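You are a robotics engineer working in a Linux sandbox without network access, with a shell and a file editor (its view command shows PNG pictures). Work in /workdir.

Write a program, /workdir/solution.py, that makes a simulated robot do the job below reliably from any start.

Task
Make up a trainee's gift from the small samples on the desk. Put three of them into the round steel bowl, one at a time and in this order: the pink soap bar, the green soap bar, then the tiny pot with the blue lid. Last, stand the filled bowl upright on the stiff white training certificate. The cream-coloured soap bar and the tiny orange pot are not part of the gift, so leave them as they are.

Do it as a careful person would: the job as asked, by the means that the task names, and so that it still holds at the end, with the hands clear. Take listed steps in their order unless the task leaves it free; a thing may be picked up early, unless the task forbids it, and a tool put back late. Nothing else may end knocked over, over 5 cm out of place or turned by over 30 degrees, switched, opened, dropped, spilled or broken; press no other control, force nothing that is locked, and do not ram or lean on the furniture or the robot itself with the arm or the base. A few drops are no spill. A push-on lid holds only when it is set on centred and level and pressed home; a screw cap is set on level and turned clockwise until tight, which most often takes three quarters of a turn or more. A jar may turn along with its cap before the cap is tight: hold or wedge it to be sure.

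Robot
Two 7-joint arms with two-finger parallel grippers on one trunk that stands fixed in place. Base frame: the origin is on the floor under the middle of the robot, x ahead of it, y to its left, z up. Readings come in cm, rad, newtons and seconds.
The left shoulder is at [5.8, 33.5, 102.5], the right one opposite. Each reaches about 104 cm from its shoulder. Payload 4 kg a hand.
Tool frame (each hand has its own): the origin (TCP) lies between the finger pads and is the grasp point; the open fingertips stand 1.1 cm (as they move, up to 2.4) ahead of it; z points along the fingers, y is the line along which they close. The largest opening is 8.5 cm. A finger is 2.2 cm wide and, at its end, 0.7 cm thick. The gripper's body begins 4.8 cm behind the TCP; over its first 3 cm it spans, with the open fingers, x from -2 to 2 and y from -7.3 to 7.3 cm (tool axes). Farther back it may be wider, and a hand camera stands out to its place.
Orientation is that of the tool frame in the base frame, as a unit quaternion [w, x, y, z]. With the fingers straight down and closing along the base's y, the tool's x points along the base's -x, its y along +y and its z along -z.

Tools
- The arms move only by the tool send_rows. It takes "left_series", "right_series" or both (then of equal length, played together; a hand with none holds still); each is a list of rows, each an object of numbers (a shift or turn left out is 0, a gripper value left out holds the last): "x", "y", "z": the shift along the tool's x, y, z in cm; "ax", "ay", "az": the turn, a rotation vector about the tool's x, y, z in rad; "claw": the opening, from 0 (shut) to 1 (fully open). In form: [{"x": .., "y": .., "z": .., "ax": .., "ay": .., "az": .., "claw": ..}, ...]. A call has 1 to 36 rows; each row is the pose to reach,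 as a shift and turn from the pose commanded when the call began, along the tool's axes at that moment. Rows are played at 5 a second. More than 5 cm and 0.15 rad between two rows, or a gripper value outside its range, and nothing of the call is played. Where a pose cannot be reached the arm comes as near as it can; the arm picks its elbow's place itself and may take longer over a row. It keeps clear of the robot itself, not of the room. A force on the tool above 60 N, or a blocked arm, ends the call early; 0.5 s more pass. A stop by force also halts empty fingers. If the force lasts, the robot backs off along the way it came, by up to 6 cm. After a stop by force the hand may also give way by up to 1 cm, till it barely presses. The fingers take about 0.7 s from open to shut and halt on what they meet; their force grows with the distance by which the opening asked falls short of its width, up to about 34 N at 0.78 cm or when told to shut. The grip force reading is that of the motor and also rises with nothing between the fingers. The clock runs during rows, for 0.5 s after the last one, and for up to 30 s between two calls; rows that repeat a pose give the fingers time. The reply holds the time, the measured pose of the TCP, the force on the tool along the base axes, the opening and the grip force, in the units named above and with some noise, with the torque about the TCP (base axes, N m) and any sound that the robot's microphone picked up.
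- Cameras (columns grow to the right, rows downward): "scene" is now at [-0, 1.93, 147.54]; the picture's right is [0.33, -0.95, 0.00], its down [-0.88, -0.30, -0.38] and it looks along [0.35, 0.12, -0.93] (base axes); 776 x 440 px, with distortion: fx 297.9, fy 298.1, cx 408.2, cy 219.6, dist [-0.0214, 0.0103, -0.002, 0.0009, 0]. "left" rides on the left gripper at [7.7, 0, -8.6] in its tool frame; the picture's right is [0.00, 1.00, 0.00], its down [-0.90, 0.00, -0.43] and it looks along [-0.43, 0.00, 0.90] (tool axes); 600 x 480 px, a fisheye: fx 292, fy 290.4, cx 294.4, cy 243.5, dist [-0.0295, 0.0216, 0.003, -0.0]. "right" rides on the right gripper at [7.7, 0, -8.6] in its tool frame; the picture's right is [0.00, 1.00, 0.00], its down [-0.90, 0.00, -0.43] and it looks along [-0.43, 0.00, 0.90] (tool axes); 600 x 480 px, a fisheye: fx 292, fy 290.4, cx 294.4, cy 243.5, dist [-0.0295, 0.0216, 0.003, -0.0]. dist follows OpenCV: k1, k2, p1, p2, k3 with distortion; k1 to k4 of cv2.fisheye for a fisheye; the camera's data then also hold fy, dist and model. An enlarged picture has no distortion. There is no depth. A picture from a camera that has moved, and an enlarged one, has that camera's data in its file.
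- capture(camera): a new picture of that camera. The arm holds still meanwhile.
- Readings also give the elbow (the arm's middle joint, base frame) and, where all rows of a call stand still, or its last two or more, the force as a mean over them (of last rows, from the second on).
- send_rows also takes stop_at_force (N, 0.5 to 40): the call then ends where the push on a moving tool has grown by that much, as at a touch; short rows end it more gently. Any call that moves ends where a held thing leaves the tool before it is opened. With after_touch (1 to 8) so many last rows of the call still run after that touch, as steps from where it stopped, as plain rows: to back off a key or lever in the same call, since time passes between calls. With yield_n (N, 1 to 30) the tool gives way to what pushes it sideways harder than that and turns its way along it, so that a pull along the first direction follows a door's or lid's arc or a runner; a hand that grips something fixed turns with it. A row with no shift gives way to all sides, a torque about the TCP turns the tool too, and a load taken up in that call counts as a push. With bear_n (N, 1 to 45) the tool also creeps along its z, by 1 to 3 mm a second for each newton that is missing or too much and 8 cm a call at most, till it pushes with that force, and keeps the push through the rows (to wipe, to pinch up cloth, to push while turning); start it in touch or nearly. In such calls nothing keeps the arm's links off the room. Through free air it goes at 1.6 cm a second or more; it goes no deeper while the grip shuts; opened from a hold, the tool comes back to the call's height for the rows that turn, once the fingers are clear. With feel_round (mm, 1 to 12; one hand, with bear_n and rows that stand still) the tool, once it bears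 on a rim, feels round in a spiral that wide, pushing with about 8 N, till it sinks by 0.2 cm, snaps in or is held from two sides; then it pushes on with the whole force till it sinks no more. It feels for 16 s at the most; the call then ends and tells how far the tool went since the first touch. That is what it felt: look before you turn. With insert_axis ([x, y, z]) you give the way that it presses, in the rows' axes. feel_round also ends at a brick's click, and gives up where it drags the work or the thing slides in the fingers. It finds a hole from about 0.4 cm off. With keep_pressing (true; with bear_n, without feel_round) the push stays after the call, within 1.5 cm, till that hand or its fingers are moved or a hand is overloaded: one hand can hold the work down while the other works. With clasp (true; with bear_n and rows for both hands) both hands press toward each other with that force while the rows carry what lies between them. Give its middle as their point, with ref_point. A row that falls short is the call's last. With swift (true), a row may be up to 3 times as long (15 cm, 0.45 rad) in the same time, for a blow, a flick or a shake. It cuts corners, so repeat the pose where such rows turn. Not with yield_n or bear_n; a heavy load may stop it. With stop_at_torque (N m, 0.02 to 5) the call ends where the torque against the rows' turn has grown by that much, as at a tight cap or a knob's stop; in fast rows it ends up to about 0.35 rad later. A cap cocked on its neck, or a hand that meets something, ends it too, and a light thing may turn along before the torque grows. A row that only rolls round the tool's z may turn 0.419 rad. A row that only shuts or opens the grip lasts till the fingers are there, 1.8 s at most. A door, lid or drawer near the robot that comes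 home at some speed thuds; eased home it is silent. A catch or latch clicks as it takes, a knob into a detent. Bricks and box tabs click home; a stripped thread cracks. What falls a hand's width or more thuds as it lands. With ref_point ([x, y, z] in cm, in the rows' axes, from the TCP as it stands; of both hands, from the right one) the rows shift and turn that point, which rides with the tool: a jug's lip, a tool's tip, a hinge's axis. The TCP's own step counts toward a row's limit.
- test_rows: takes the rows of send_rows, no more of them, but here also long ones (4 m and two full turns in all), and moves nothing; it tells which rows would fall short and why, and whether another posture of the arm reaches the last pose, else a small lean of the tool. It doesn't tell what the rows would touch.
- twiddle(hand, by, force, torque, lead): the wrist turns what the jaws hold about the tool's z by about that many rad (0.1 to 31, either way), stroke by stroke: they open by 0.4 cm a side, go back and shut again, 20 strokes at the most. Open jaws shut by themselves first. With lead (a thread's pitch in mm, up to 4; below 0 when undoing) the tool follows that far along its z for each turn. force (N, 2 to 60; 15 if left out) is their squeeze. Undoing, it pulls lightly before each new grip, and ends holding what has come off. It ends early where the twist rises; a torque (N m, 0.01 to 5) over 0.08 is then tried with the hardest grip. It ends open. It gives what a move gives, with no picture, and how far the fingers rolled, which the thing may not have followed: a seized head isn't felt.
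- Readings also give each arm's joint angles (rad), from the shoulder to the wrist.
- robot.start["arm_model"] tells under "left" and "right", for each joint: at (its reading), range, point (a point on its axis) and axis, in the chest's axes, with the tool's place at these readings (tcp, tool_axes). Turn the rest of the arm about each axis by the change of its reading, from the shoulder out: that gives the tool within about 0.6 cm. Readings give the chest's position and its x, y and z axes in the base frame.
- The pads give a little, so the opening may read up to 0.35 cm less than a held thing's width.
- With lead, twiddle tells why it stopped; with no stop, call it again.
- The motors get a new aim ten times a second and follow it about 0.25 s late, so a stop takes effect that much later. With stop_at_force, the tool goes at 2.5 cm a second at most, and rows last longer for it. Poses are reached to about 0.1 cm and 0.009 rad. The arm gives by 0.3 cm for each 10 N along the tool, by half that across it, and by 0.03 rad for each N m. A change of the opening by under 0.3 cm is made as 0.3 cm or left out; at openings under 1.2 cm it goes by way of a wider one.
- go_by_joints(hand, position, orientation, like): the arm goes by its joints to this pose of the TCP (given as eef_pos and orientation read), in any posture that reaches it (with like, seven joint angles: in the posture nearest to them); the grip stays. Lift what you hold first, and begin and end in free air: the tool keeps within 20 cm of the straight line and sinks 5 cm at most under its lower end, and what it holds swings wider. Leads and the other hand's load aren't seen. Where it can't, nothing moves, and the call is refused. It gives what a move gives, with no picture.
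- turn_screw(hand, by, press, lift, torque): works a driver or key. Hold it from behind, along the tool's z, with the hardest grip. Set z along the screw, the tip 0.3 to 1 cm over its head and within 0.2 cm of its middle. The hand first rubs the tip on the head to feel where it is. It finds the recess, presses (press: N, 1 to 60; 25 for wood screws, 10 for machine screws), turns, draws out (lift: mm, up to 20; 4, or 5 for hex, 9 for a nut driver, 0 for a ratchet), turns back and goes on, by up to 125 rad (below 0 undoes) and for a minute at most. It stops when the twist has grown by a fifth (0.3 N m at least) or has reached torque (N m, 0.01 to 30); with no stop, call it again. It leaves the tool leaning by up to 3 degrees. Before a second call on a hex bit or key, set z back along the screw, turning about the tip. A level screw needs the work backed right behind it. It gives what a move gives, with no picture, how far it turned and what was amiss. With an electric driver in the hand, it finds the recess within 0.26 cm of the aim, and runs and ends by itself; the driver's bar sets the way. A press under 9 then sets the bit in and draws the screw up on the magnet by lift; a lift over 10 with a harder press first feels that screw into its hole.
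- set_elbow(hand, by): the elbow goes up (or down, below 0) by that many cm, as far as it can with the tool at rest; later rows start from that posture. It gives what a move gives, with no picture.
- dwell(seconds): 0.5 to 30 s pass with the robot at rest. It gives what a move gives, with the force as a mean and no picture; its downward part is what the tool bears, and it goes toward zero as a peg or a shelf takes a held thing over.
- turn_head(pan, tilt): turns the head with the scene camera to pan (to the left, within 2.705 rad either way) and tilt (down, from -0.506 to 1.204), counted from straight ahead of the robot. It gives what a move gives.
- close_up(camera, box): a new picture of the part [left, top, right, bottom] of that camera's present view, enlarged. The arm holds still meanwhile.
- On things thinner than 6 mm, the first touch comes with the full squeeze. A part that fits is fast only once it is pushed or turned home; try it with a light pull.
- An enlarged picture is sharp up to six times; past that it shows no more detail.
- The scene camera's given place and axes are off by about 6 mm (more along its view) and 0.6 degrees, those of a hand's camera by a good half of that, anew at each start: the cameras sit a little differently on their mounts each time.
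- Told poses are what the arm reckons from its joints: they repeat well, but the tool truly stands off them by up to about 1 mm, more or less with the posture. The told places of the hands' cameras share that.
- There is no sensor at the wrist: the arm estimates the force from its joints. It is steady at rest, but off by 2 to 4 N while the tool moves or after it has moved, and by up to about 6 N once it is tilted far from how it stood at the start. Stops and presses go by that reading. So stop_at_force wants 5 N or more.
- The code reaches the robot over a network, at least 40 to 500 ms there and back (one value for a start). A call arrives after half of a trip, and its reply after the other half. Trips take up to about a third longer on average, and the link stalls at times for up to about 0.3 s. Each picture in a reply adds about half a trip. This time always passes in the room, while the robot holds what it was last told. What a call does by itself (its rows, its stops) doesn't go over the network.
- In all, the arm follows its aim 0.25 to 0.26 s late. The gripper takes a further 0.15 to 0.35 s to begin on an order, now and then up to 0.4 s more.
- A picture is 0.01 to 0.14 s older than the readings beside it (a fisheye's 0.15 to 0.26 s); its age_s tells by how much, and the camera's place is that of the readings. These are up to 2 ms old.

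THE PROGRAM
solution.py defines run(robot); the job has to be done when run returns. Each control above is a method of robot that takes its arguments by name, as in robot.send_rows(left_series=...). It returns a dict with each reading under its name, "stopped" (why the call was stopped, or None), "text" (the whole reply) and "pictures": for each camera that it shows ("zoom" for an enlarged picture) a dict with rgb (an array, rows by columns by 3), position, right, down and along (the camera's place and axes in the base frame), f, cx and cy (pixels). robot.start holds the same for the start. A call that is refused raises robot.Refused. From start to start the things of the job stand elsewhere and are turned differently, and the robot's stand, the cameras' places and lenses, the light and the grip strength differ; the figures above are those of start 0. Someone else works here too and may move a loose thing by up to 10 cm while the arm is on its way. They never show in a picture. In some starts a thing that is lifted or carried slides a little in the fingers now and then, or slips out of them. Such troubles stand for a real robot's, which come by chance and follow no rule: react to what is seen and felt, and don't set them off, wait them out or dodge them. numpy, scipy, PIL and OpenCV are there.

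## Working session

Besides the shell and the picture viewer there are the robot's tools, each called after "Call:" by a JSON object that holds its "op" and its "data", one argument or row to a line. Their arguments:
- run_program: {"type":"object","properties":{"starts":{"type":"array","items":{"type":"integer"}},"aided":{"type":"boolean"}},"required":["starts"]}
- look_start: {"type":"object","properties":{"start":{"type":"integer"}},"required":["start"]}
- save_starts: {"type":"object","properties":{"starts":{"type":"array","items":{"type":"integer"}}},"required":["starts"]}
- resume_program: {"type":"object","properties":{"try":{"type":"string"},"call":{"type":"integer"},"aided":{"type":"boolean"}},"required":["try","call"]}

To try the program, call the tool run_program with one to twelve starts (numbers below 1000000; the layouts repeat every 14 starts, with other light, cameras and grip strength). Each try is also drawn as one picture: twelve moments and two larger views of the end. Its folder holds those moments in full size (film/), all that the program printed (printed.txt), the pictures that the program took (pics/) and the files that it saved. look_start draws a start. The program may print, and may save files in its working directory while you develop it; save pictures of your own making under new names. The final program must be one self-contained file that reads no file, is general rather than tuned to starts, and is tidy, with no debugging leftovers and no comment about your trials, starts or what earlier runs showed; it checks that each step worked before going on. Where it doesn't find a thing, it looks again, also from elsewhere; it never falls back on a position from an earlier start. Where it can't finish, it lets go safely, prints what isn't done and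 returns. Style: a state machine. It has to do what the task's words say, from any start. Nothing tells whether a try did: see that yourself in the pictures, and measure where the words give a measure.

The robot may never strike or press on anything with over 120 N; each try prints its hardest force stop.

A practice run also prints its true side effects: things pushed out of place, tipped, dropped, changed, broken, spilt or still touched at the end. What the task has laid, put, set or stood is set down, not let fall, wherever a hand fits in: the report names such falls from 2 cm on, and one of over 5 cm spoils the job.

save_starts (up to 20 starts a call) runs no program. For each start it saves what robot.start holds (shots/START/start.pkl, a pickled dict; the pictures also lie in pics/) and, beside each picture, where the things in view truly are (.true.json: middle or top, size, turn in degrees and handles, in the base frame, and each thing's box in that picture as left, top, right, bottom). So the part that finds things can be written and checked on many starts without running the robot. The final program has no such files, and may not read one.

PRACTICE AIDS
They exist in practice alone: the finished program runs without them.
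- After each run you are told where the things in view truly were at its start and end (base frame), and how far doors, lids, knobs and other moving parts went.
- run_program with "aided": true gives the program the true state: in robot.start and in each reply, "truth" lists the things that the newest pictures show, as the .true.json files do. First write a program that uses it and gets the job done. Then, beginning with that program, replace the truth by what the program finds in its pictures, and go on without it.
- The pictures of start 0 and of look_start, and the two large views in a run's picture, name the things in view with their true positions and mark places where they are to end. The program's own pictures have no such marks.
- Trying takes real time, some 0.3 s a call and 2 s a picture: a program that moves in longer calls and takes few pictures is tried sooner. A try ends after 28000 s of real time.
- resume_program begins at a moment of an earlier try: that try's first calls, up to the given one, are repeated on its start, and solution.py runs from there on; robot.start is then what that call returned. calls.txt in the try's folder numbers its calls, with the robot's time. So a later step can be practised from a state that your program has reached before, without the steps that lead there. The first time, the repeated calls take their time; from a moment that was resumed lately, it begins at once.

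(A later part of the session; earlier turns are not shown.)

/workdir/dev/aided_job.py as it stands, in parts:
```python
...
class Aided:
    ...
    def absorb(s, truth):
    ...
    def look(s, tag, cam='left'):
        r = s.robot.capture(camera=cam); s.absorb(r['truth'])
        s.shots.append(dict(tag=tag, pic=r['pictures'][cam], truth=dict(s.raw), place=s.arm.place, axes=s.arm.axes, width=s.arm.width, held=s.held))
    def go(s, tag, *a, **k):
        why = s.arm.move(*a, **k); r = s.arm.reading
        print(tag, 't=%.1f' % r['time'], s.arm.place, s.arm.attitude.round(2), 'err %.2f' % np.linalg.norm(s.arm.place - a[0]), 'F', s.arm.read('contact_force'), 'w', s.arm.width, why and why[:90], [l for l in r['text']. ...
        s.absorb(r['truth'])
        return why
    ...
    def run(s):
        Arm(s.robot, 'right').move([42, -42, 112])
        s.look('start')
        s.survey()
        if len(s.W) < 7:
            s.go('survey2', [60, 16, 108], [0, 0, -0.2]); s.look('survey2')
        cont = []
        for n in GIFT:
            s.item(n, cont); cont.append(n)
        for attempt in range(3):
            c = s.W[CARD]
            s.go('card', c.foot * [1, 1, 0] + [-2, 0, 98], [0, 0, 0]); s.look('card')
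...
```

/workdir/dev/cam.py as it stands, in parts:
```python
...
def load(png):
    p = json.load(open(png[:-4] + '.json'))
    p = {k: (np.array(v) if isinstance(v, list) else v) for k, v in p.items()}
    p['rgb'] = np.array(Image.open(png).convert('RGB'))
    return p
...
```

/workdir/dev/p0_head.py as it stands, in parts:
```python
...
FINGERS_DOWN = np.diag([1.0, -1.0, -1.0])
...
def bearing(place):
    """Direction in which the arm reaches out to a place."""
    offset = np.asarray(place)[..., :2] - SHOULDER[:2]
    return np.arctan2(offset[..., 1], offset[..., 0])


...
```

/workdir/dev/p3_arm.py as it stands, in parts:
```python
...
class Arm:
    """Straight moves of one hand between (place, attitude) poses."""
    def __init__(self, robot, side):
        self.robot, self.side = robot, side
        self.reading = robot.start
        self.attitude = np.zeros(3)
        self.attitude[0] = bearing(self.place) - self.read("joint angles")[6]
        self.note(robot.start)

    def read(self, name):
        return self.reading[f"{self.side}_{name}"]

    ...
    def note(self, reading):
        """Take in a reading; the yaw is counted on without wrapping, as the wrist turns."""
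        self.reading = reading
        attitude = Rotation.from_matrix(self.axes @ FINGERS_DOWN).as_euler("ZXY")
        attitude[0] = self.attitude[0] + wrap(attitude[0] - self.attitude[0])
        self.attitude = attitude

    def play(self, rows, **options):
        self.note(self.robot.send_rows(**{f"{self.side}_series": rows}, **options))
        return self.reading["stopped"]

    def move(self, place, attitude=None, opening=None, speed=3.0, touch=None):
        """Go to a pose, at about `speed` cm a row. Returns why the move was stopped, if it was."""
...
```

Call:
{"op": "run_program", "data": {
  "starts": [1],
  "aided": true
}}

```text
start 1: the program crashed; ended at 17 s after 10 calls; force stops 0; side effects: none; picture: runs/005_start1/film.png
truly, at the start (base frame, cm): unstamped soap bar middle [61.7, 1.9, 76.2], turned 19.0 degrees; steel wash bowl middle [60.0, 25.0, 78.8], turned 90.0 degrees; unstamped soap bar middle [73.0, 4.0, 76.2], turned 90.0 degrees; sample pot middle [73.0, 14.0, 76.4], turned 90.0 degrees; certificate holder middle [35.7, 16.2, 75.3], turned 166.0 degrees; toner box lid middle [34.2, -29.8, 87.2], turned to 4.6 degrees (shut 0.0, open 130.0); toner box middle [33.8, -29.8, 80.6], turned 92.0 degrees; green folder middle [41.2, 49.5, 75.5], its own corners [[48.9, 36.2, 75.3], [49.8, 62.2, 75.5], [33.5, 62.8, 75.5], [32.6, 36.8, 75.4]], 100% lying open; new toner cartridge middle [33.8, -29.8, 79.4], turned 92.0 degrees; unstamped soap bar middle [62.0, 44.0, 76.2], turned 90.0 degrees; large white wrapping sheet middle [67.2, 25.5, 75.0], its own corners [[81.6, -13.1, 75.0], [88.7, 60.6, 75.0], [52.8, 64.1, 75.1], [45.7, -9.6, 75.0]], 100% lying open; wrapping paper offcut middle [65.0, -21.2, 75.0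], its own corners [[79.1, -31.1, 75.0], [80.7, -14.2, 75.0], [50.9, -11.3, 75.0], [49.3, -28.2, 75.0]], 100% lying open; red board folder middle [41.6, 54.5, 75.2], turned 87.0 degrees; sample pot middle [76.0, 26.0, 76.4], turned 90.0 degrees
truly, at the end (base frame, cm): unstamped soap bar middle [61.7, 1.9, 76.2], turned 19.0 degrees; steel wash bowl middle [60.0, 25.0, 78.8], turned 90.0 degrees; unstamped soap bar middle [73.0, 4.0, 76.2], turned 90.0 degrees; sample pot middle [73.0, 14.0, 76.4], turned 90.0 degrees; certificate holder middle [35.7, 16.2, 75.3], turned 166.0 degrees; large white wrapping sheet middle [67.2, 25.5, 75.0], its own corners [[81.6, -13.1, 75.0], [88.7, 60.6, 75.0], [52.8, 64.1, 75.1], [45.7, -9.6, 75.0]], 100% lying open; toner box lid middle [34.2, -29.8, 87.2], turned to 4.6 degrees (shut 0.0, open 130.0); sample pot middle [76.0, 26.0, 76.4], turned 90.0 degrees; wrapping paper offcut middle [65.0, -21.2, 75.0], its own corners [[79.1, -31.1, 75.0], [80.7, -14.2, 75.0], [50.9, -11.3, 75.0], [49.3, -28.2, 75.0]], 100% lying open; toner box middle [33.8, -29.8, 80.6], turned 92.0 degrees; unstamped soap bar middle [62.0, 44.0, 76.2], turned 90.0 degrees
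truly, parts that move: toner box lid turns from 0 (shut) to 130 (open) degrees: 4.6 at the start, 4.6 to 4.6 on the way, 4.6 at the end
up t=4.9 [ 45.12  30.38 104.93] [-3.14  0.    0.  ] err 0.01 F [-0.3, -0.4, -0.2] w 8.53 None []
survey t=12.4 [ 52.91  16.04 108.05] [-0. -0. -0.] err 0.11 F [0.4, 0.6, 0.5] w 8.53 None []
hover t=14.9 [58.49  7.47 95.5 ] [ 0.21 -0.    0.  ] err 10.12 F [-0.4, -0.5, 0.7] w 8.53 None []
Traceback (most recent call last):
  File "solution.py", line 447, in run
    try: job.run()
         ~~~~~~~^^
  File "solution.py", line 420, in run
    s.item(n, cont); cont.append(n)
    ~~~~~~^^^^^^^^^
  File "solution.py", line 388, in item
    if s.go('descend', g.place, g.attitude, speed=0.6, touch=8):
       ~~~~^^^^^^^^^^^^^^^^^^^^^^^^^^^^^^^^^^^^^^^^^^^^^^^^^^^^
  File "solution.py", line 370, in go
    why = s.arm.move(*a, **k); r = s.arm.reading
  File "solution.py", line 329, in move
    if self.play(rows, **options):
       ~~~~~~~~~^^^^^^^^^^^^^^^^^
  File "solution.py", line 310, in play
    self.note(self.robot.send_rows(**{f"{self.side}_series": rows}, **options))
              ~~~~~~~~~~~~~~~~~~~~^^^^^^^^^^^^^^^^^^^^^^^^^^^^^^^^^^^^^^^^^^^^
Refused: row 1 steps farther than a row can; nothing moved
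```

```bash
cd /workdir; cat runs/005_start1/calls.txt; cat runs/005_start1/printed.txt | head -8; cat > solution.py <<'EOF'
def run(robot):
    print(robot.start['text'])
EOF
```

```text
1 3.6 s send_rows
2 3.8 s capture
3 4.9 s send_rows
4 8.7 s send_rows
5 12.4 s send_rows
6 12.6 s capture
7 14.9 s send_rows
8 15.1 s capture
9 16.8 s send_rows
up t=4.9 [ 45.12  30.38 104.93] [-3.14  0.    0.  ] err 0.01 F [-0.3, -0.4, -0.2] w 8.53 None []
survey t=12.4 [ 52.91  16.04 108.05] [-0. -0. -0.] err 0.11 F [0.4, 0.6, 0.5] w 8.53 None []
hover t=14.9 [58.49  7.47 95.5 ] [ 0.21 -0.    0.  ] err 10.12 F [-0.4, -0.5, 0.7] w 8.53 None []
Traceback (most recent call last):
```

Call:
{"op": "resume_program", "data": {
  "try": "005_start1",
  "call": 7
}}

```text
start 1: the program ran to its end; ended at 15 s after 0 calls; force stops 0; side effects: none; picture: runs/006_start1/film.png
truly, at the start (base frame, cm): unstamped soap bar middle [61.7, 1.9, 76.2], turned 19.0 degrees; steel wash bowl middle [60.0, 25.0, 78.8], turned 90.0 degrees; unstamped soap bar middle [73.0, 4.0, 76.2], turned 90.0 degrees; sample pot middle [73.0, 14.0, 76.4], turned 90.0 degrees; certificate holder middle [35.7, 16.2, 75.3], turned 166.0 degrees; toner box lid middle [34.2, -29.8, 87.2], turned to 4.6 degrees (shut 0.0, open 130.0); toner box middle [33.8, -29.8, 80.6], turned 92.0 degrees; green folder middle [41.2, 49.5, 75.5], its own corners [[48.9, 36.2, 75.3], [49.8, 62.2, 75.5], [33.5, 62.8, 75.5], [32.6, 36.8, 75.4]], 100% lying open; new toner cartridge middle [33.8, -29.8, 79.4], turned 92.0 degrees; unstamped soap bar middle [62.0, 44.0, 76.2], turned 90.0 degrees; large white wrapping sheet middle [67.2, 25.5, 75.0], its own corners [[81.6, -13.1, 75.0], [88.7, 60.6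, 75.0], [52.8, 64.1, 75.1], [45.7, -9.6, 75.0]], 100% lying open; wrapping paper offcut middle [65.0, -21.2, 75.0], its own corners [[79.1, -31.1, 75.0], [80.7, -14.2, 75.0], [50.9, -11.3, 75.0], [49.3, -28.2, 75.0]], 100% lying open; red board folder middle [41.6, 54.5, 75.2], turned 87.0 degrees; sample pot middle [76.0, 26.0, 76.4], turned 90.0 degrees
truly, at the end (base frame, cm): unstamped soap bar middle [61.7, 1.9, 76.2], turned 19.0 degrees; steel wash bowl middle [60.0, 25.0, 78.8], turned 90.0 degrees; unstamped soap bar middle [73.0, 4.0, 76.2], turned 90.0 degrees; sample pot middle [73.0, 14.0, 76.4], turned 90.0 degrees; certificate holder middle [35.7, 16.2, 75.3], turned 166.0 degrees; large white wrapping sheet middle [67.2, 25.5, 75.0], its own corners [[81.6, -13.1, 75.0], [88.7, 60.6, 75.0], [52.8, 64.1, 75.1], [45.7, -9.6, 75.0]], 100% lying open; toner box lid middle [34.2, -29.8, 87.2], turned to 4.6 degrees (shut 0.0, open 130.0); sample pot middle [76.0, 26.0, 76.4], turned 90.0 degrees; wrapping paper offcut middle [65.0, -21.2, 75.0], its own corners [[79.1, -31.1, 75.0], [80.7, -14.2, 75.0], [50.9, -11.3, 75.0], [49.3, -28.2, 75.0]], 100% lying open; toner box middle [33.8, -29.8, 80.6], turned 92.0 degrees; new toner cartridge middle [33.8, -29.8, 79.4], turned 92.0 degrees; unstamped soap bar middle [62.0, 44.0, 76.2], turned 90.0 degrees
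truly, parts that move: toner box lid turns from 0 (shut) to 130 (open) degrees: 4.6 at the start, 4.6 to 4.6 on the way, 4.6 at the end
time: 14.9
left_eef_pos: [58.47, 7.47, 95.51]
left_orientation: [0.002, 0.995, 0.103, 0.0]
left_contact_force: [-0.4, -0.5, 0.7]
left_ft_torque: [-0.14, -0.09, 0.13]
left_grip_width: 8.53
left_gripper_force: 0.0
left_joint angles: [3.061, -1.101, 1.665, 1.124, 1.107, 1.688, -1.255]
left_elbow: [43.21, 34.7, 122.11]
left hand out of reach, approached as far as the arm can: row 6 (row 6: joint 1 at its end (1 is at the shoulder); short by 2.4 cm and 0.017 rad)
right_eef_pos: [42.0, -42.02, 111.96]
right_orientation: [0.0, 0.0, 1.0, 0.0]
right_contact_force: [-1.4, 0.2, 0.1]
right_ft_torque: [-0.13, -0.35, -0.05]
right_grip_width: 8.53
right_gripper_force: 0.0
right_joint angles: [-1.129, 0.33, -1.232, 1.449, 0.311, 1.578, 3.06]
right_elbow: [10.7, -45.18, 142.52]
left joints allow a turn about the tool's z of: [4.363, -1.745]
chest position: [0.01, 0.0, 102.46]
chest axes: [[1.0, 0.0, 0.0], [0.0, 1.0, 0.0], [0.0, 0.0, 1.0]]
head pan, tilt: [0.665, 1.117]
```

View /workdir/runs/005_start1/film.png

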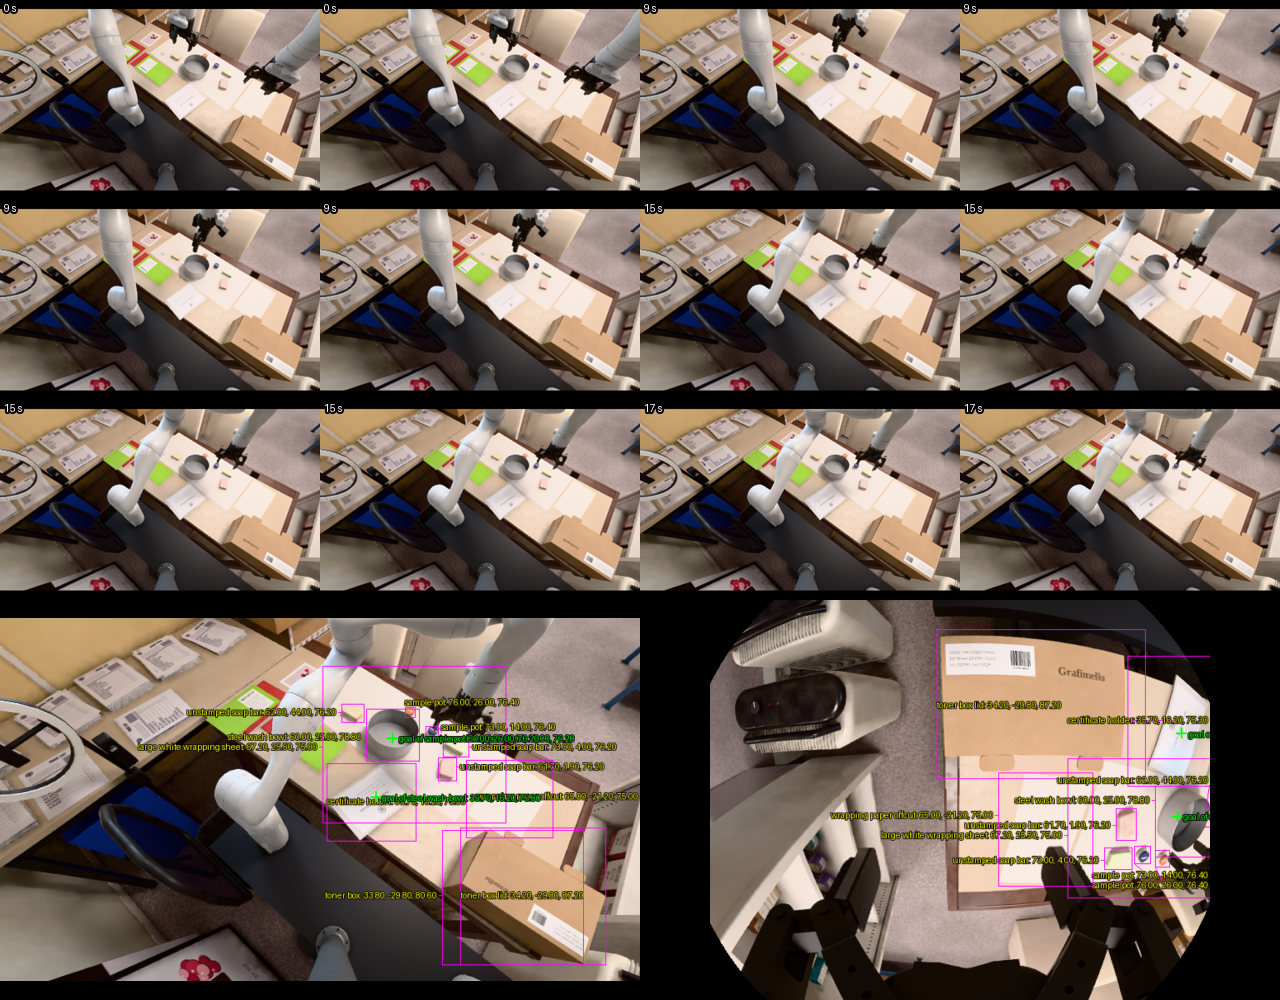

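```bash
cd /workdir; python3 -c "
import pickle,json
for i in range(20):
    s=pickle.load(open(f'shots/{i}/start.pkl','rb'))
    print(i,s['left_joint angles'],s['left_elbow'],s['left_orientation'],'|',s['right_joint angles'],s['right_eef_pos'])
"
```

```text
0 [-0.386, 0.309, -0.719, 1.415, 0.204, 1.492, 2.813] [17.2, 38.29, 142.71] [0.0, -0.002, 1.0, 0.001] | [-0.211, 0.435, 0.552, 1.377, -0.227, 1.393, -2.377] [46.33, -58.23, 103.86]
1 [2.239, -0.691, 1.477, 1.641, 0.689, 1.574, 2.354] [23.2, 53.0, 135.3] [0.001, -0.001, 1.0, 0.0] | [0.297, 0.398, -0.386, 1.391, 0.148, 1.381, 2.459] [45.11, -8.84, 104.6]
2 [0.679, 0.297, 1.094, 1.517, -0.264, 1.487, -2.724] [16.6, 25.6, 142.5] [0.0, -0.001, 1.0, 0.0] | [0.38, 0.398, -0.3, 1.267, 0.115, 1.494, 2.473] [45.36, -7.63, 108.06]
3 [1.936, -0.487, 1.407, 1.51, 0.483, 1.7, 2.658] [13.81, 50.51, 139.91] [0.0, -0.001, 1.0, -0.001] | [0.36, 0.4, -0.337, 1.234, 0.127, 1.529, 2.463] [45.42, -7.65, 109.19]
4 [-0.26, 0.154, -0.667, 1.503, 0.096, 1.518, 2.737] [11.7, 35.21, 144.12] [0.0, -0.001, 1.0, 0.001] | [0.342, 0.405, -0.346, 1.346, 0.134, 1.415, 2.459] [45.24, -7.96, 105.5]
5 [0.304, 0.391, 0.808, 1.368, -0.281, 1.499, -2.655] [21.89, 28.79, 141.2] [-0.001, 0.0, 1.0, -0.001] | [0.766, 0.3, 0.005, 1.199, -0.002, 1.644, 2.379] [37.58, -2.7, 114.02]
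6 [-0.609, 0.25, -0.843, 1.431, 0.185, 1.543, 2.916] [13.69, 39.3, 143.42] [0.001, -0.001, 1.0, 0.0] | [0.672, 0.269, -0.086, 1.375, 0.023, 1.499, 2.386] [37.37, -4.49, 109.89]
7 [-0.717, 0.483, -1.297, 1.464, 0.464, 1.541, 2.58] [19.59, 46.31, 140.0] [0.0, 0.0, 1.0, 0.0] | [0.33, 0.38, -0.356, 1.215, 0.131, 1.567, 2.48] [45.14, -8.67, 110.65]
8 [1.026, 0.291, 1.391, 1.492, -0.286, 1.593, -2.791] [13.5, 22.71, 142.6] [0.001, 0.001, 1.0, 0.0] | [-0.017, 0.449, 0.778, 1.243, -0.309, 1.569, -2.398] [48.2, -54.9, 109.04]
9 [2.248, -0.639, 1.471, 1.525, 0.639, 1.665, 2.41] [22.31, 51.5, 136.61] [0.001, 0.0, 1.0, 0.0] | [0.367, 0.398, -0.321, 1.257, 0.122, 1.506, 2.468] [45.4, -7.67, 108.49]
10 [2.178, -0.607, 1.475, 1.562, 0.606, 1.632, 2.459] [20.28, 51.7, 137.4] [0.001, 0.0, 1.0, -0.001] | [0.325, 0.374, -0.342, 1.29, 0.122, 1.499, 2.489] [45.05, -9.1, 108.57]
11 [2.138, -0.648, 1.08, 1.593, 0.585, 1.838, 2.159] [20.12, 53.59, 136.4] [0.0, -0.001, 1.0, 0.0] | [0.738, 0.276, -0.009, 1.223, 0.003, 1.641, 2.395] [37.44, -3.88, 114.22]
12 [-0.161, 0.311, -0.426, 1.545, 0.131, 1.314, 2.861] [18.31, 35.62, 142.62] [0.0, -0.001, 1.0, 0.0] | [0.213, 0.374, -0.457, 1.4, 0.164, 1.407, 2.471] [44.75, -10.6, 105.75]
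13 [-0.387, 0.34, -0.733, 1.517, 0.23, 1.372, 2.779] [18.39, 38.78, 142.29] [0.0, -0.001, 1.0, 0.001] | [-0.185, 0.422, 0.613, 1.257, -0.237, 1.536, -2.379] [46.33, -58.08, 108.4]
14 [0.616, 0.473, 1.199, 1.361, -0.438, 1.595, -2.611] [22.59, 22.39, 139.7] [0.0, 0.0, 1.0, 0.0] | [0.702, 0.246, -0.024, 1.274, 0.007, 1.621, 2.417] [37.21, -5.48, 113.95]
15 [0.042, 0.072, -0.232, 1.499, 0.017, 1.571, 2.869] [8.91, 33.42, 144.5] [0.001, 0.0, 1.0, 0.0] | [0.199, 0.344, -0.476, 1.223, 0.157, 1.609, 2.499] [44.5, -11.5, 112.59]
16 [0.625, 0.429, 1.3, 1.494, -0.414, 1.529, -2.473] [21.2, 23.3, 140.5] [0.001, 0.0, 1.0, 0.0] | [0.757, 0.29, 0.002, 1.314, 0.0, 1.539, 2.388] [37.51, -3.09, 110.88]
17 [-0.864, 0.478, -1.379, 1.553, 0.471, 1.499, 2.613] [17.4, 48.01, 140.11] [0.0, -0.001, 1.0, 0.0] | [0.333, 0.379, -0.354, 1.166, 0.129, 1.618, 2.484] [45.16, -8.8, 112.31]
18 [0.044, 0.073, -0.23, 1.464, 0.017, 1.604, 2.869] [9.0, 33.4, 144.49] [0.0, 0.0, 1.0, 0.0] | [0.412, 0.398, -0.271, 1.176, 0.103, 1.58, 2.48] [45.37, -7.16, 110.79]
19 [-0.428, 0.105, -0.754, 1.541, 0.072, 1.525, 2.819] [9.31, 35.29, 144.39] [0.0, 0.002, 1.0, 0.0] | [0.73, 0.274, -0.019, 1.26, 0.005, 1.607, 2.395] [37.45, -3.96, 113.23]
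```

Call:
{"op": "save_starts", "data": {
  "starts": [20,21,22,23,24,25,26,27,28,29,30,31,32,33,34,35,36,37,38,39]
}}

```text
shots/20: start.pkl, pics/000_scene.true.json, pics/000_right.true.json, pics/000_left.true.json
shots/21: start.pkl, pics/000_scene.true.json, pics/000_right.true.json, pics/000_left.true.json
shots/22: start.pkl, pics/000_scene.true.json, pics/000_right.true.json, pics/000_left.true.json
shots/23: start.pkl, pics/000_scene.true.json, pics/000_right.true.json, pics/000_left.true.json
shots/24: start.pkl, pics/000_scene.true.json, pics/000_right.true.json, pics/000_left.true.json
shots/25: start.pkl, pics/000_scene.true.json, pics/000_right.true.json, pics/000_left.true.json
shots/26: start.pkl, pics/000_scene.true.json, pics/000_right.true.json, pics/000_left.true.json
shots/27: start.pkl, pics/000_scene.true.json, pics/000_right.true.json, pics/000_left.true.json
shots/28: start.pkl, pics/000_scene.true.json, pics/000_right.true.json, pics/000_left.true.json
shots/29: start.pkl, pics/000_scene.true.json, pics/000_right.true.json, pics/000_left.true.json
shots/30: start.pkl, pics/000_scene.true.json, pics/000_right.true.json, pics/000_left.true.json
shots/31: start.pkl, pics/000_scene.true.json, pics/000_right.true.json, pics/000_left.true.json
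shots/32: start.pkl, pics/000_scene.true.json, pics/000_right.true.json, pics/000_left.true.json
shots/33: start.pkl, pics/000_scene.true.json, pics/000_right.true.json, pics/000_left.true.json
shots/34: start.pkl, pics/000_scene.true.json, pics/000_right.true.json, pics/000_left.true.json
shots/35: start.pkl, pics/000_scene.true.json, pics/000_right.true.json, pics/000_left.true.json
shots/36: start.pkl, pics/000_scene.true.json, pics/000_right.true.json, pics/000_left.true.json
shots/37: start.pkl, pics/000_scene.true.json, pics/000_right.true.json, pics/000_left.true.json
shots/38: start.pkl, pics/000_scene.true.json, pics/000_right.true.json, pics/000_left.true.json
shots/39: start.pkl, pics/000_scene.true.json, pics/000_right.true.json, pics/000_left.true.json
```

```bash
cd /workdir/dev; python3 - <<'EOF'
s=open('p3_arm.py').read()
s=s.replace('''        self.attitude[0] = bearing(self.place) - self.read("joint angles")[6]
''','')
s=s.replace('''            if self.play(rows, **options):
                break
        return self.reading["stopped"]
''','''            stopped = self.play(rows, **options)
            if stopped:
                return stopped
            if np.linalg.norm(self.place - part[-1, :3]) > 1.0:
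                return "the arm fell short"
        return None

    def take_posture(self, place, joints):
        """Go to a place with the fingers straight down, in the posture nearest to the given one."""
        orientation = np.roll(Rotation.from_matrix(FINGERS_DOWN).as_quat(), 1)
        reading = self.robot.go_by_joints(hand=self.side, position=list(map(float, place)),
                                          orientation=orientation.tolist(), like=list(joints))
        self.attitude = np.zeros(3)
        self.note(reading)
''')
open('p3_arm.py','w').write(s)
s=open('aided_job.py').read()
s=s.replace('''        Arm(s.robot, 'right').move([42, -42, 112])
        s.look('start')
''','''        r = Arm(s.robot, 'right'); park = np.array([36, -42, 114.])
        b = lambda p: np.arctan2(p[1] + 33.5, p[0] - 5.8)
        print(r.move(park, r.attitude + [b(park) - b(r.place), 0, 0]), r.read('joint angles'))
        s.absorb(s.robot.start['truth'])
        s.arm.take_posture([50, 22, 108], [0.25, 0.3, 0, 1.4, 0, 1.45, -0.3]); print(s.arm.reading['text'])
''')
s=s.replace("'w', s.arm.width, why","'w', s.arm.width, 'q', s.arm.read('joint angles'), why").replace("('left', 'right', 'chest'","('left_', 'left joints', 'right', 'chest'")
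open('aided_job.py','w').write(s)
EOF
cat p0_head.py p2_plan.py p3_arm.py aided_job.py > ../solution.py
```

```text
(no output)
```

Call:
{"op": "run_program", "data": {
  "starts": [1],
  "aided": true
}}

```text
start 1: the program ran to its end; ended at 161 s after 81 calls; force stops 0; side effects: none; picture: runs/008_start1/film.png
truly, at the start (base frame, cm): unstamped soap bar middle [61.7, 1.9, 76.2], turned 19.0 degrees; steel wash bowl middle [60.0, 25.0, 78.8], turned 90.0 degrees; unstamped soap bar middle [73.0, 4.0, 76.2], turned 90.0 degrees; sample pot middle [73.0, 14.0, 76.4], turned 90.0 degrees; certificate holder middle [35.7, 16.2, 75.3], turned 166.0 degrees; toner box lid middle [34.2, -29.8, 87.2], turned to 4.6 degrees (shut 0.0, open 130.0); toner box middle [33.8, -29.8, 80.6], turned 92.0 degrees; green folder middle [41.2, 49.5, 75.5], its own corners [[48.9, 36.2, 75.3], [49.8, 62.2, 75.5], [33.5, 62.8, 75.5], [32.6, 36.8, 75.4]], 100% lying open; new toner cartridge middle [33.8, -29.8, 79.4], turned 92.0 degrees; unstamped soap bar middle [62.0, 44.0, 76.2], turned 90.0 degrees; large white wrapping sheet middle [67.2, 25.5, 75.0], its own corners [[81.6, -13.1, 75.0], [88.7, 60.6, 75.0], [52.8, 64.1, 75.1], [45.7, -9.6, 75.0]], 100% lying open; wrapping paper offcut middle [65.0, -21.2, 75.0], its own corners [[79.1, -31.1, 75.0], [80.7, -14.2, 75.0], [50.9, -11.3, 75.0], [49.3, -28.2, 75.0]], 100% lying open; red board folder middle [41.6, 54.5, 75.2], turned 87.0 degrees; sample pot middle [76.0, 26.0, 76.4], turned 90.0 degrees
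truly, at the end (base frame, cm): unstamped soap bar middle [34.2, 18.7, 77.6], turned 39.0 degrees; steel wash bowl middle [36.4, 15.9, 79.3], turned 98.0 degrees; unstamped soap bar middle [37.4, 12.4, 77.6], turned 128.0 degrees; sample pot middle [41.2, 17.3, 77.8], turned 123.0 degrees; certificate holder middle [35.7, 16.1, 75.3], turned 166.0 degrees; toner box lid middle [34.2, -29.8, 87.2], turned to 4.6 degrees (shut 0.0, open 130.0); toner box middle [33.8, -29.8, 80.6], turned 92.0 degrees; new toner cartridge middle [33.8, -29.8, 79.4], turned 92.0 degrees; green folder middle [41.2, 49.5, 75.5], its own corners [[48.9, 36.2, 75.3], [49.8, 62.2, 75.5], [33.5, 62.8, 75.5], [32.6, 36.8, 75.4]], 100% lying open; large white wrapping sheet middle [67.2, 25.5, 75.0], its own corners [[81.6, -13.1, 75.0], [88.7, 60.6, 75.0], [52.8, 64.0, 75.1], [45.7, -9.6, 75.0]], 100% lying open; red board folder middle [41.6, 54.5, 75.2], turned 87.0 degrees; unstamped soap bar middle [62.0, 44.0, 76.2], turned 90.0 degrees
truly, parts that move: toner box lid turns from 0 (shut) to 130 (open) degrees: 4.6 at the start, 4.6 to 4.6 on the way, 4.6 at the end
052, -0.564] None []
hover t=135.8 [64.34 32.67 91.41] [-0.52  0.01  0.  ] err 0.16 F [-0.6, -0.7, 0.7] w 3.56 q [-0.045, 0.761, -0.105, 1.162, 0.084, 1.225, 0.463] None []
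descend t=140.8 [64.3  32.5  81.55] [-0.52 -0.    0.  ] err 0.08 F [0.8, 1.0, 0.2] w 3.56 q [-0.045, 0.873, -0.101, 1.279, 0.091, 0.997, 0.454] None []
   opening 0 0.48 18.0
      > pink soap bar [58.3, 27.7, 77.1] 35.0 0 rel 
      > green soap bar [61.2, 21.2, 77.1] 124.0 0 rel 
      > pot with the blue lid [65.3, 25.9, 77.3] 119.0 0 rel 
      > steel bowl [60.4, 24.7, 78.8] 93.0 0 rel 
lift t=144.4 [64.45 32.52 85.53] [-0.52  0.    0.  ] err 0.11 F [0.0, -0.7, -5.9] w 0.48 q [-0.044, 0.824, -0.103, 1.237, 0.089, 1.086, 0.456] None []
      > pink soap bar [58.6, 27.8, 80.8] 36.0 3 rel 
      > green soap bar [61.5, 21.4, 80.5] 125.0 3 rel 
      > pot with the blue lid [65.6, 26.1, 81.0] 120.0 3 rel 
      > steel bowl [60.6, 24.8, 82.3] 94.0 3 rel [0.54 8.62 3.22]
carry t=149.1 [40.04 23.76 85.49] [-0.52 -0.01  0.  ] err 0.03 F [1.2, 1.8, -3.9] w 0.36 q [0.15, 0.4, -0.14, 2.087, 0.082, 0.66, 0.18] None []
      > pink soap bar [34.2, 18.8, 80.5] 39.0 2 rel 
      > green soap bar [37.5, 12.6, 80.3] 128.0 2 rel 
      > pot with the blue lid [41.3, 17.5, 80.7] 123.0 2 rel 
      > steel bowl [36.4, 16.0, 82.1] 97.0 2 rel [0.73 8.52 3.44]
lower t=153.0 [40.   23.72 82.3 ] [-0.52 -0.02 -0.  ] err 0.90 F [-0.3, -0.8, -0.7] w 0.36 q [0.145, 0.475, -0.136, 2.121, 0.084, 0.557, 0.185] stopped in row 13 (left hand): the force on the tool changed by as much as was asked; the  []
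      > pink soap bar [34.2, 18.7, 77.6] 39.0 0 rel 
      > green soap bar [37.4, 12.4, 77.6] 128.0 0 rel 
      > pot with the blue lid [41.2, 17.3, 77.8] 123.0 0 rel 
      > steel bowl [36.4, 15.9, 79.3] 98.0 0 rel [0.78 8.52 3.16]
   above plan [-0.05 -0.01  0.3 ]
   opening 3.0 3.0 0.1
up t=156.9 [40.04 23.67 90.3 ] [-0.52 -0.   -0.  ] err 0.01 F [0.7, 0.7, -0.4] w 3.0 q [0.14, 0.304, -0.152, 2.023, 0.058, 0.819, 0.199] None []
   opening 8.5 8.53 0.0
over bowl t=160.9 [32.45 18.18 98.01] [-0.52  0.    0.  ] err 0.06 F [0.2, -0.3, -0.4] w 8.53 q [0.288, 0.08, -0.237, 2.007, 0.024, 1.058, -0.016] None []
END {'pink soap bar': ([34.2, 18.7, 77.6], 0), 'green soap bar': ([37.4, 12.4, 77.6], 0), 'cream soap bar': ([62.0, 44.0, 76.2], 0), 'pot with the blue lid': ([41.2, 17.3, 77.8], 0), 'orange pot': ([76.0, 26.0, 76.4], 0), 'steel bowl': ([36.4, 15.9, 79.3], 0), 'training certificate': ([35.7, 16.1, 75.3], 0)}
```

```bash
cd /workdir; sed -E 's/ q \[[^]]*\]//' runs/008_start1/printed.txt | cut -c1-170 | grep -v '^\(left\|right\|chest\|head\)' | head -90
```

```text
None [-0.284, -0.003, 0.01, 1.562, 0.002, 1.583, 2.599]
time: 11.6
up t=12.6 [ 50.02  22.04 108.03] [ 0.  0. -0.] err 0.00 F [0.6, -1.0, 1.8] w 8.53 None []
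survey t=14.2 [ 52.97  15.91 107.89] [-0.01  0.   -0.  ] err 0.15 F [-2.0, 0.3, -0.2] w 8.53 None []
hover t=17.1 [61.65  1.87 87.78] [ 0.33 -0.    0.  ] err 0.12 F [0.5, 0.4, 1.5] w 8.53 None []
descend t=22.3 [61.7   1.88 77.68] [ 0.34 -0.    0.  ] err 0.02 F [1.4, -0.6, 2.1] w 8.53 None []
   opening 0 5.2 19.8
lift t=25.8 [61.69  1.94 85.53] [0.34 0.   0.  ] err 2.65 F [0.4, 0.3, -0.2] w 1.04 stopped in row 5 (left hand): the held thing left the tool; the commanded pose is now 
up t=27.3 [61.66  1.95 89.01] [0.34 0.   0.  ] err 0.03 F [0.1, -0.3, 0.4] w 0.0 None []
   opening 8.5 8.53 0.1
over bowl t=32.2 [55.56 25.73 92.01] [-0.15  0.    0.  ] err 0.03 F [0.6, -1.4, 0.5] w 8.53 None []
up t=33.6 [55.61 25.72 95.08] [-0.15  0.   -0.  ] err 0.09 F [-0.1, -0.3, -1.6] w 8.53 None []
survey t=35.7 [ 52.98  16.05 107.93] [0. 0. 0.] err 0.09 F [0.5, 0.4, -0.1] w 8.53 None []
hover t=38.6 [61.52  2.15 87.65] [0.28 0.   0.01] err 0.10 F [0.0, 0.0, 0.0] w 8.53 None []
descend t=43.8 [61.64  2.18 77.64] [ 0.28  0.   -0.  ] err 0.06 F [-0.8, -1.0, 2.5] w 8.53 None []
   opening 0 5.2 19.8
lift t=48.2 [61.58  2.27 88.24] [ 0.28  0.   -0.  ] err 0.09 F [-0.4, -0.8, -1.5] w 5.2 None []
      > pink soap bar [61.6, 2.3, 86.8] 16.0 0 rel [ 0.02 -0.02  1.44]
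   plan [57.99 28.34 75.85] 31.0 room 0.81
carry t=52.4 [58.6  27.49 88.68] [0.54 0.38 0.  ] err 0.16 F [2.7, -0.8, -0.2] w 5.2 None []
      > pink soap bar [58.3, 27.9, 87.3] 31.0 22 rel [-0.04  0.04  1.47]
lower t=57.8 [58.52 27.46 79.7 ] [0.54 0.38 0.  ] err 1.20 F [1.4, -1.0, 1.9] w 5.2 stopped in row 22 (left hand): the force on the tool changed by as much as was asked; 
      > pink soap bar [58.2, 28.0, 78.0] 31.0 22 rel [0.01 0.05 1.81]
   above plan [ 0.02 -0.03  0.4 ]
   opening 6.2 6.24 0.0
      > pink soap bar [58.1, 28.2, 77.1] 32.0 0 rel [0.03 0.17 2.73]
retreat t=61.5 [58.47 27.43 89.69] [ 0.54  0.38 -0.  ] err 0.06 F [0.4, -0.4, 0.5] w 6.24 None []
up t=62.6 [58.46 27.43 89.64] [0.54 0.38 0.  ] err 0.05 F [0.4, -0.4, 0.4] w 6.24 None []
   opening 8.5 8.53 0.0
over bowl t=66.7 [55.52 25.72 91.99] [-0.16  0.    0.  ] err 0.04 F [1.6, 0.1, -1.0] w 8.53 None []
hover t=70.7 [73.    4.49 87.58] [-1.57  0.   -0.45] err 0.07 F [0.1, 0.3, 0.4] w 8.53 None []
descend t=75.9 [73.07  4.6  77.63] [-1.57  0.   -0.45] err 0.11 F [-0.9, -0.4, 1.9] w 8.53 None []
   opening 0 5.2 19.5
lift t=80.5 [73.    4.49 87.97] [-1.57  0.   -0.45] err 0.11 F [-0.4, -0.2, -2.2] w 5.2 None []
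      > green soap bar [73.0, 3.9, 86.6] 90.0 0 rel [-0.07  0.    1.49]
   plan [60.42 21.4  75.85] 121.0 room 0.59
carry t=83.6 [60.61 22.21 88.45] [-1.03 -0.2  -0.45] err 0.12 F [-0.3, 0.1, -0.6] w 5.2 None []
      > green soap bar [60.7, 21.5, 87.1] 121.0 12 rel [-0.01  0.01  1.53]
lower t=90.1 [60.55 22.27 78.99] [-1.03 -0.2  -0.45] err 0.93 F [-1.2, 0.8, 1.0] w 5.2 stopped in row 11 (left hand): the force on the tool changed by as much as was aske
      > green soap bar [60.6, 21.6, 77.6] 121.0 12 rel [-0.08  0.02  1.54]
   above plan [-0.02  0.13  0.12]
   opening 6.2 6.24 0.0
      > green soap bar [60.6, 21.6, 77.1] 121.0 0 rel [-0.3  -0.08  1.99]
retreat t=94.1 [60.6  22.15 89.04] [-1.03 -0.2  -0.45] err 0.14 F [-0.6, -0.5, -0.9] w 6.24 None []
up t=95.1 [60.58 22.15 89.  ] [-1.03 -0.2  -0.45] err 0.04 F [-0.7, -0.5, -1.0] w 6.24 None []
   opening 8.5 8.53 0.0
over bowl t=99.7 [55.55 25.85 91.99] [-0.15  0.   -0.  ] err 0.06 F [1.7, -1.9, 0.3] w 8.53 None []
hover t=102.5 [72.61 14.07 87.7 ] [-0.26  0.   -0.29] err 0.13 F [-0.4, -0.6, 1.3] w 7.12 None []
descend t=107.5 [72.55 14.09 77.83] [-0.26 -0.   -0.3 ] err 0.04 F [0.1, -0.7, 1.3] w 7.12 None []
   opening 0 3.76 19.0
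lift t=112.0 [72.64 14.12 88.4 ] [-0.26 -0.   -0.3 ] err 0.11 F [0.8, -0.5, -0.6] w 3.76 None []
      > pot with the blue lid [73.0, 14.0, 86.4] 90.0 0 rel [-0.24  0.02  2.02]
   plan [65.   26.09 75.85] 116.0 room 0.67
carry t=114.9 [64.51 26.07 88.05] [ 0.2  0.  -0.3] err 0.15 F [1.4, -1.6, -0.2] w 3.76 None []
      > pot with the blue lid [64.9, 26.2, 86.1] 116.0 0 rel [-0.19 -0.04  1.98]
lower t=120.2 [64.65 25.92 79.28] [ 0.2 -0.  -0.3] err 1.42 F [-0.3, 0.4, 2.9] w 3.76 stopped in row 22 (left hand): the force on the tool changed by as much as was asked
      > pot with the blue lid [65.0, 26.0, 77.3] 116.0 0 rel [-0.25 -0.02  2.  ]
   above plan [ 0.08 -0.08  0.61]
   opening 4.9 4.88 0.0
retreat t=124.4 [64.56 25.95 89.27] [ 0.19 -0.   -0.3 ] err 0.10 F [0.5, -1.4, 0.4] w 4.88 None []
up t=125.5 [64.55 25.95 89.24] [ 0.19 -0.   -0.3 ] err 0.03 F [0.5, -1.4, 0.4] w 4.88 None []
   opening 8.5 8.53 0.0
over bowl t=129.2 [55.48 25.65 92.06] [-0.16  0.01  0.  ] err 0.11 F [1.5, -0.6, 0.4] w 8.53 None []
card t=132.2 [33.73 16.12 97.95] [ 0.   -0.01 -0.  ] err 0.10 F [1.9, 0.8, 0.7] w 8.53 None []
hover t=135.8 [64.34 32.67 91.41] [-0.52  0.01  0.  ] err 0.16 F [-0.6, -0.7, 0.7] w 3.56 None []
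descend t=140.8 [64.3  32.5  81.55] [-0.52 -0.    0.  ] err 0.08 F [0.8, 1.0, 0.2] w 3.56 None []
   opening 0 0.48 18.0
      > pink soap bar [58.3, 27.7, 77.1] 35.0 0 rel 
      > green soap bar [61.2, 21.2, 77.1] 124.0 0 rel 
      > pot with the blue lid [65.3, 25.9, 77.3] 119.0 0 rel 
      > steel bowl [60.4, 24.7, 78.8] 93.0 0 rel 
lift t=144.4 [64.45 32.52 85.53] [-0.52  0.    0.  ] err 0.11 F [0.0, -0.7, -5.9] w 0.48 None []
      > pink soap bar [58.6, 27.8, 80.8] 36.0 3 rel 
      > green soap bar [61.5, 21.4, 80.5] 125.0 3 rel 
      > pot with the blue lid [65.6, 26.1, 81.0] 120.0 3 rel 
      > steel bowl [60.6, 24.8, 82.3] 94.0 3 rel [0.54 8.62 3.22]
carry t=149.1 [40.04 23.76 85.49] [-0.52 -0.01  0.  ] err 0.03 F [1.2, 1.8, -3.9] w 0.36 None []
      > pink soap bar [34.2, 18.8, 80.5] 39.0 2 rel 
      > green soap bar [37.5, 12.6, 80.3] 128.0 2 rel 
      > pot with the blue lid [41.3, 17.5, 80.7] 123.0 2 rel 
      > steel bowl [36.4, 16.0, 82.1] 97.0 2 rel [0.73 8.52 3.44]
lower t=153.0 [40.   23.72 82.3 ] [-0.52 -0.02 -0.  ] err 0.90 F [-0.3, -0.8, -0.7] w 0.36 stopped in row 13 (left hand): the force on the tool changed by as much as was 
      > pink soap bar [34.2, 18.7, 77.6] 39.0 0 rel 
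      > green soap bar [37.4, 12.4, 77.6] 128.0 0 rel 
      > pot with the blue lid [41.2, 17.3, 77.8] 123.0 0 rel 
      > steel bowl [36.4, 15.9, 79.3] 98.0 0 rel [0.78 8.52 3.16]
   above plan [-0.05 -0.01  0.3 ]
   opening 3.0 3.0 0.1
up t=156.9 [40.04 23.67 90.3 ] [-0.52 -0.   -0.  ] err 0.01 F [0.7, 0.7, -0.4] w 3.0 None []
   opening 8.5 8.53 0.0
```

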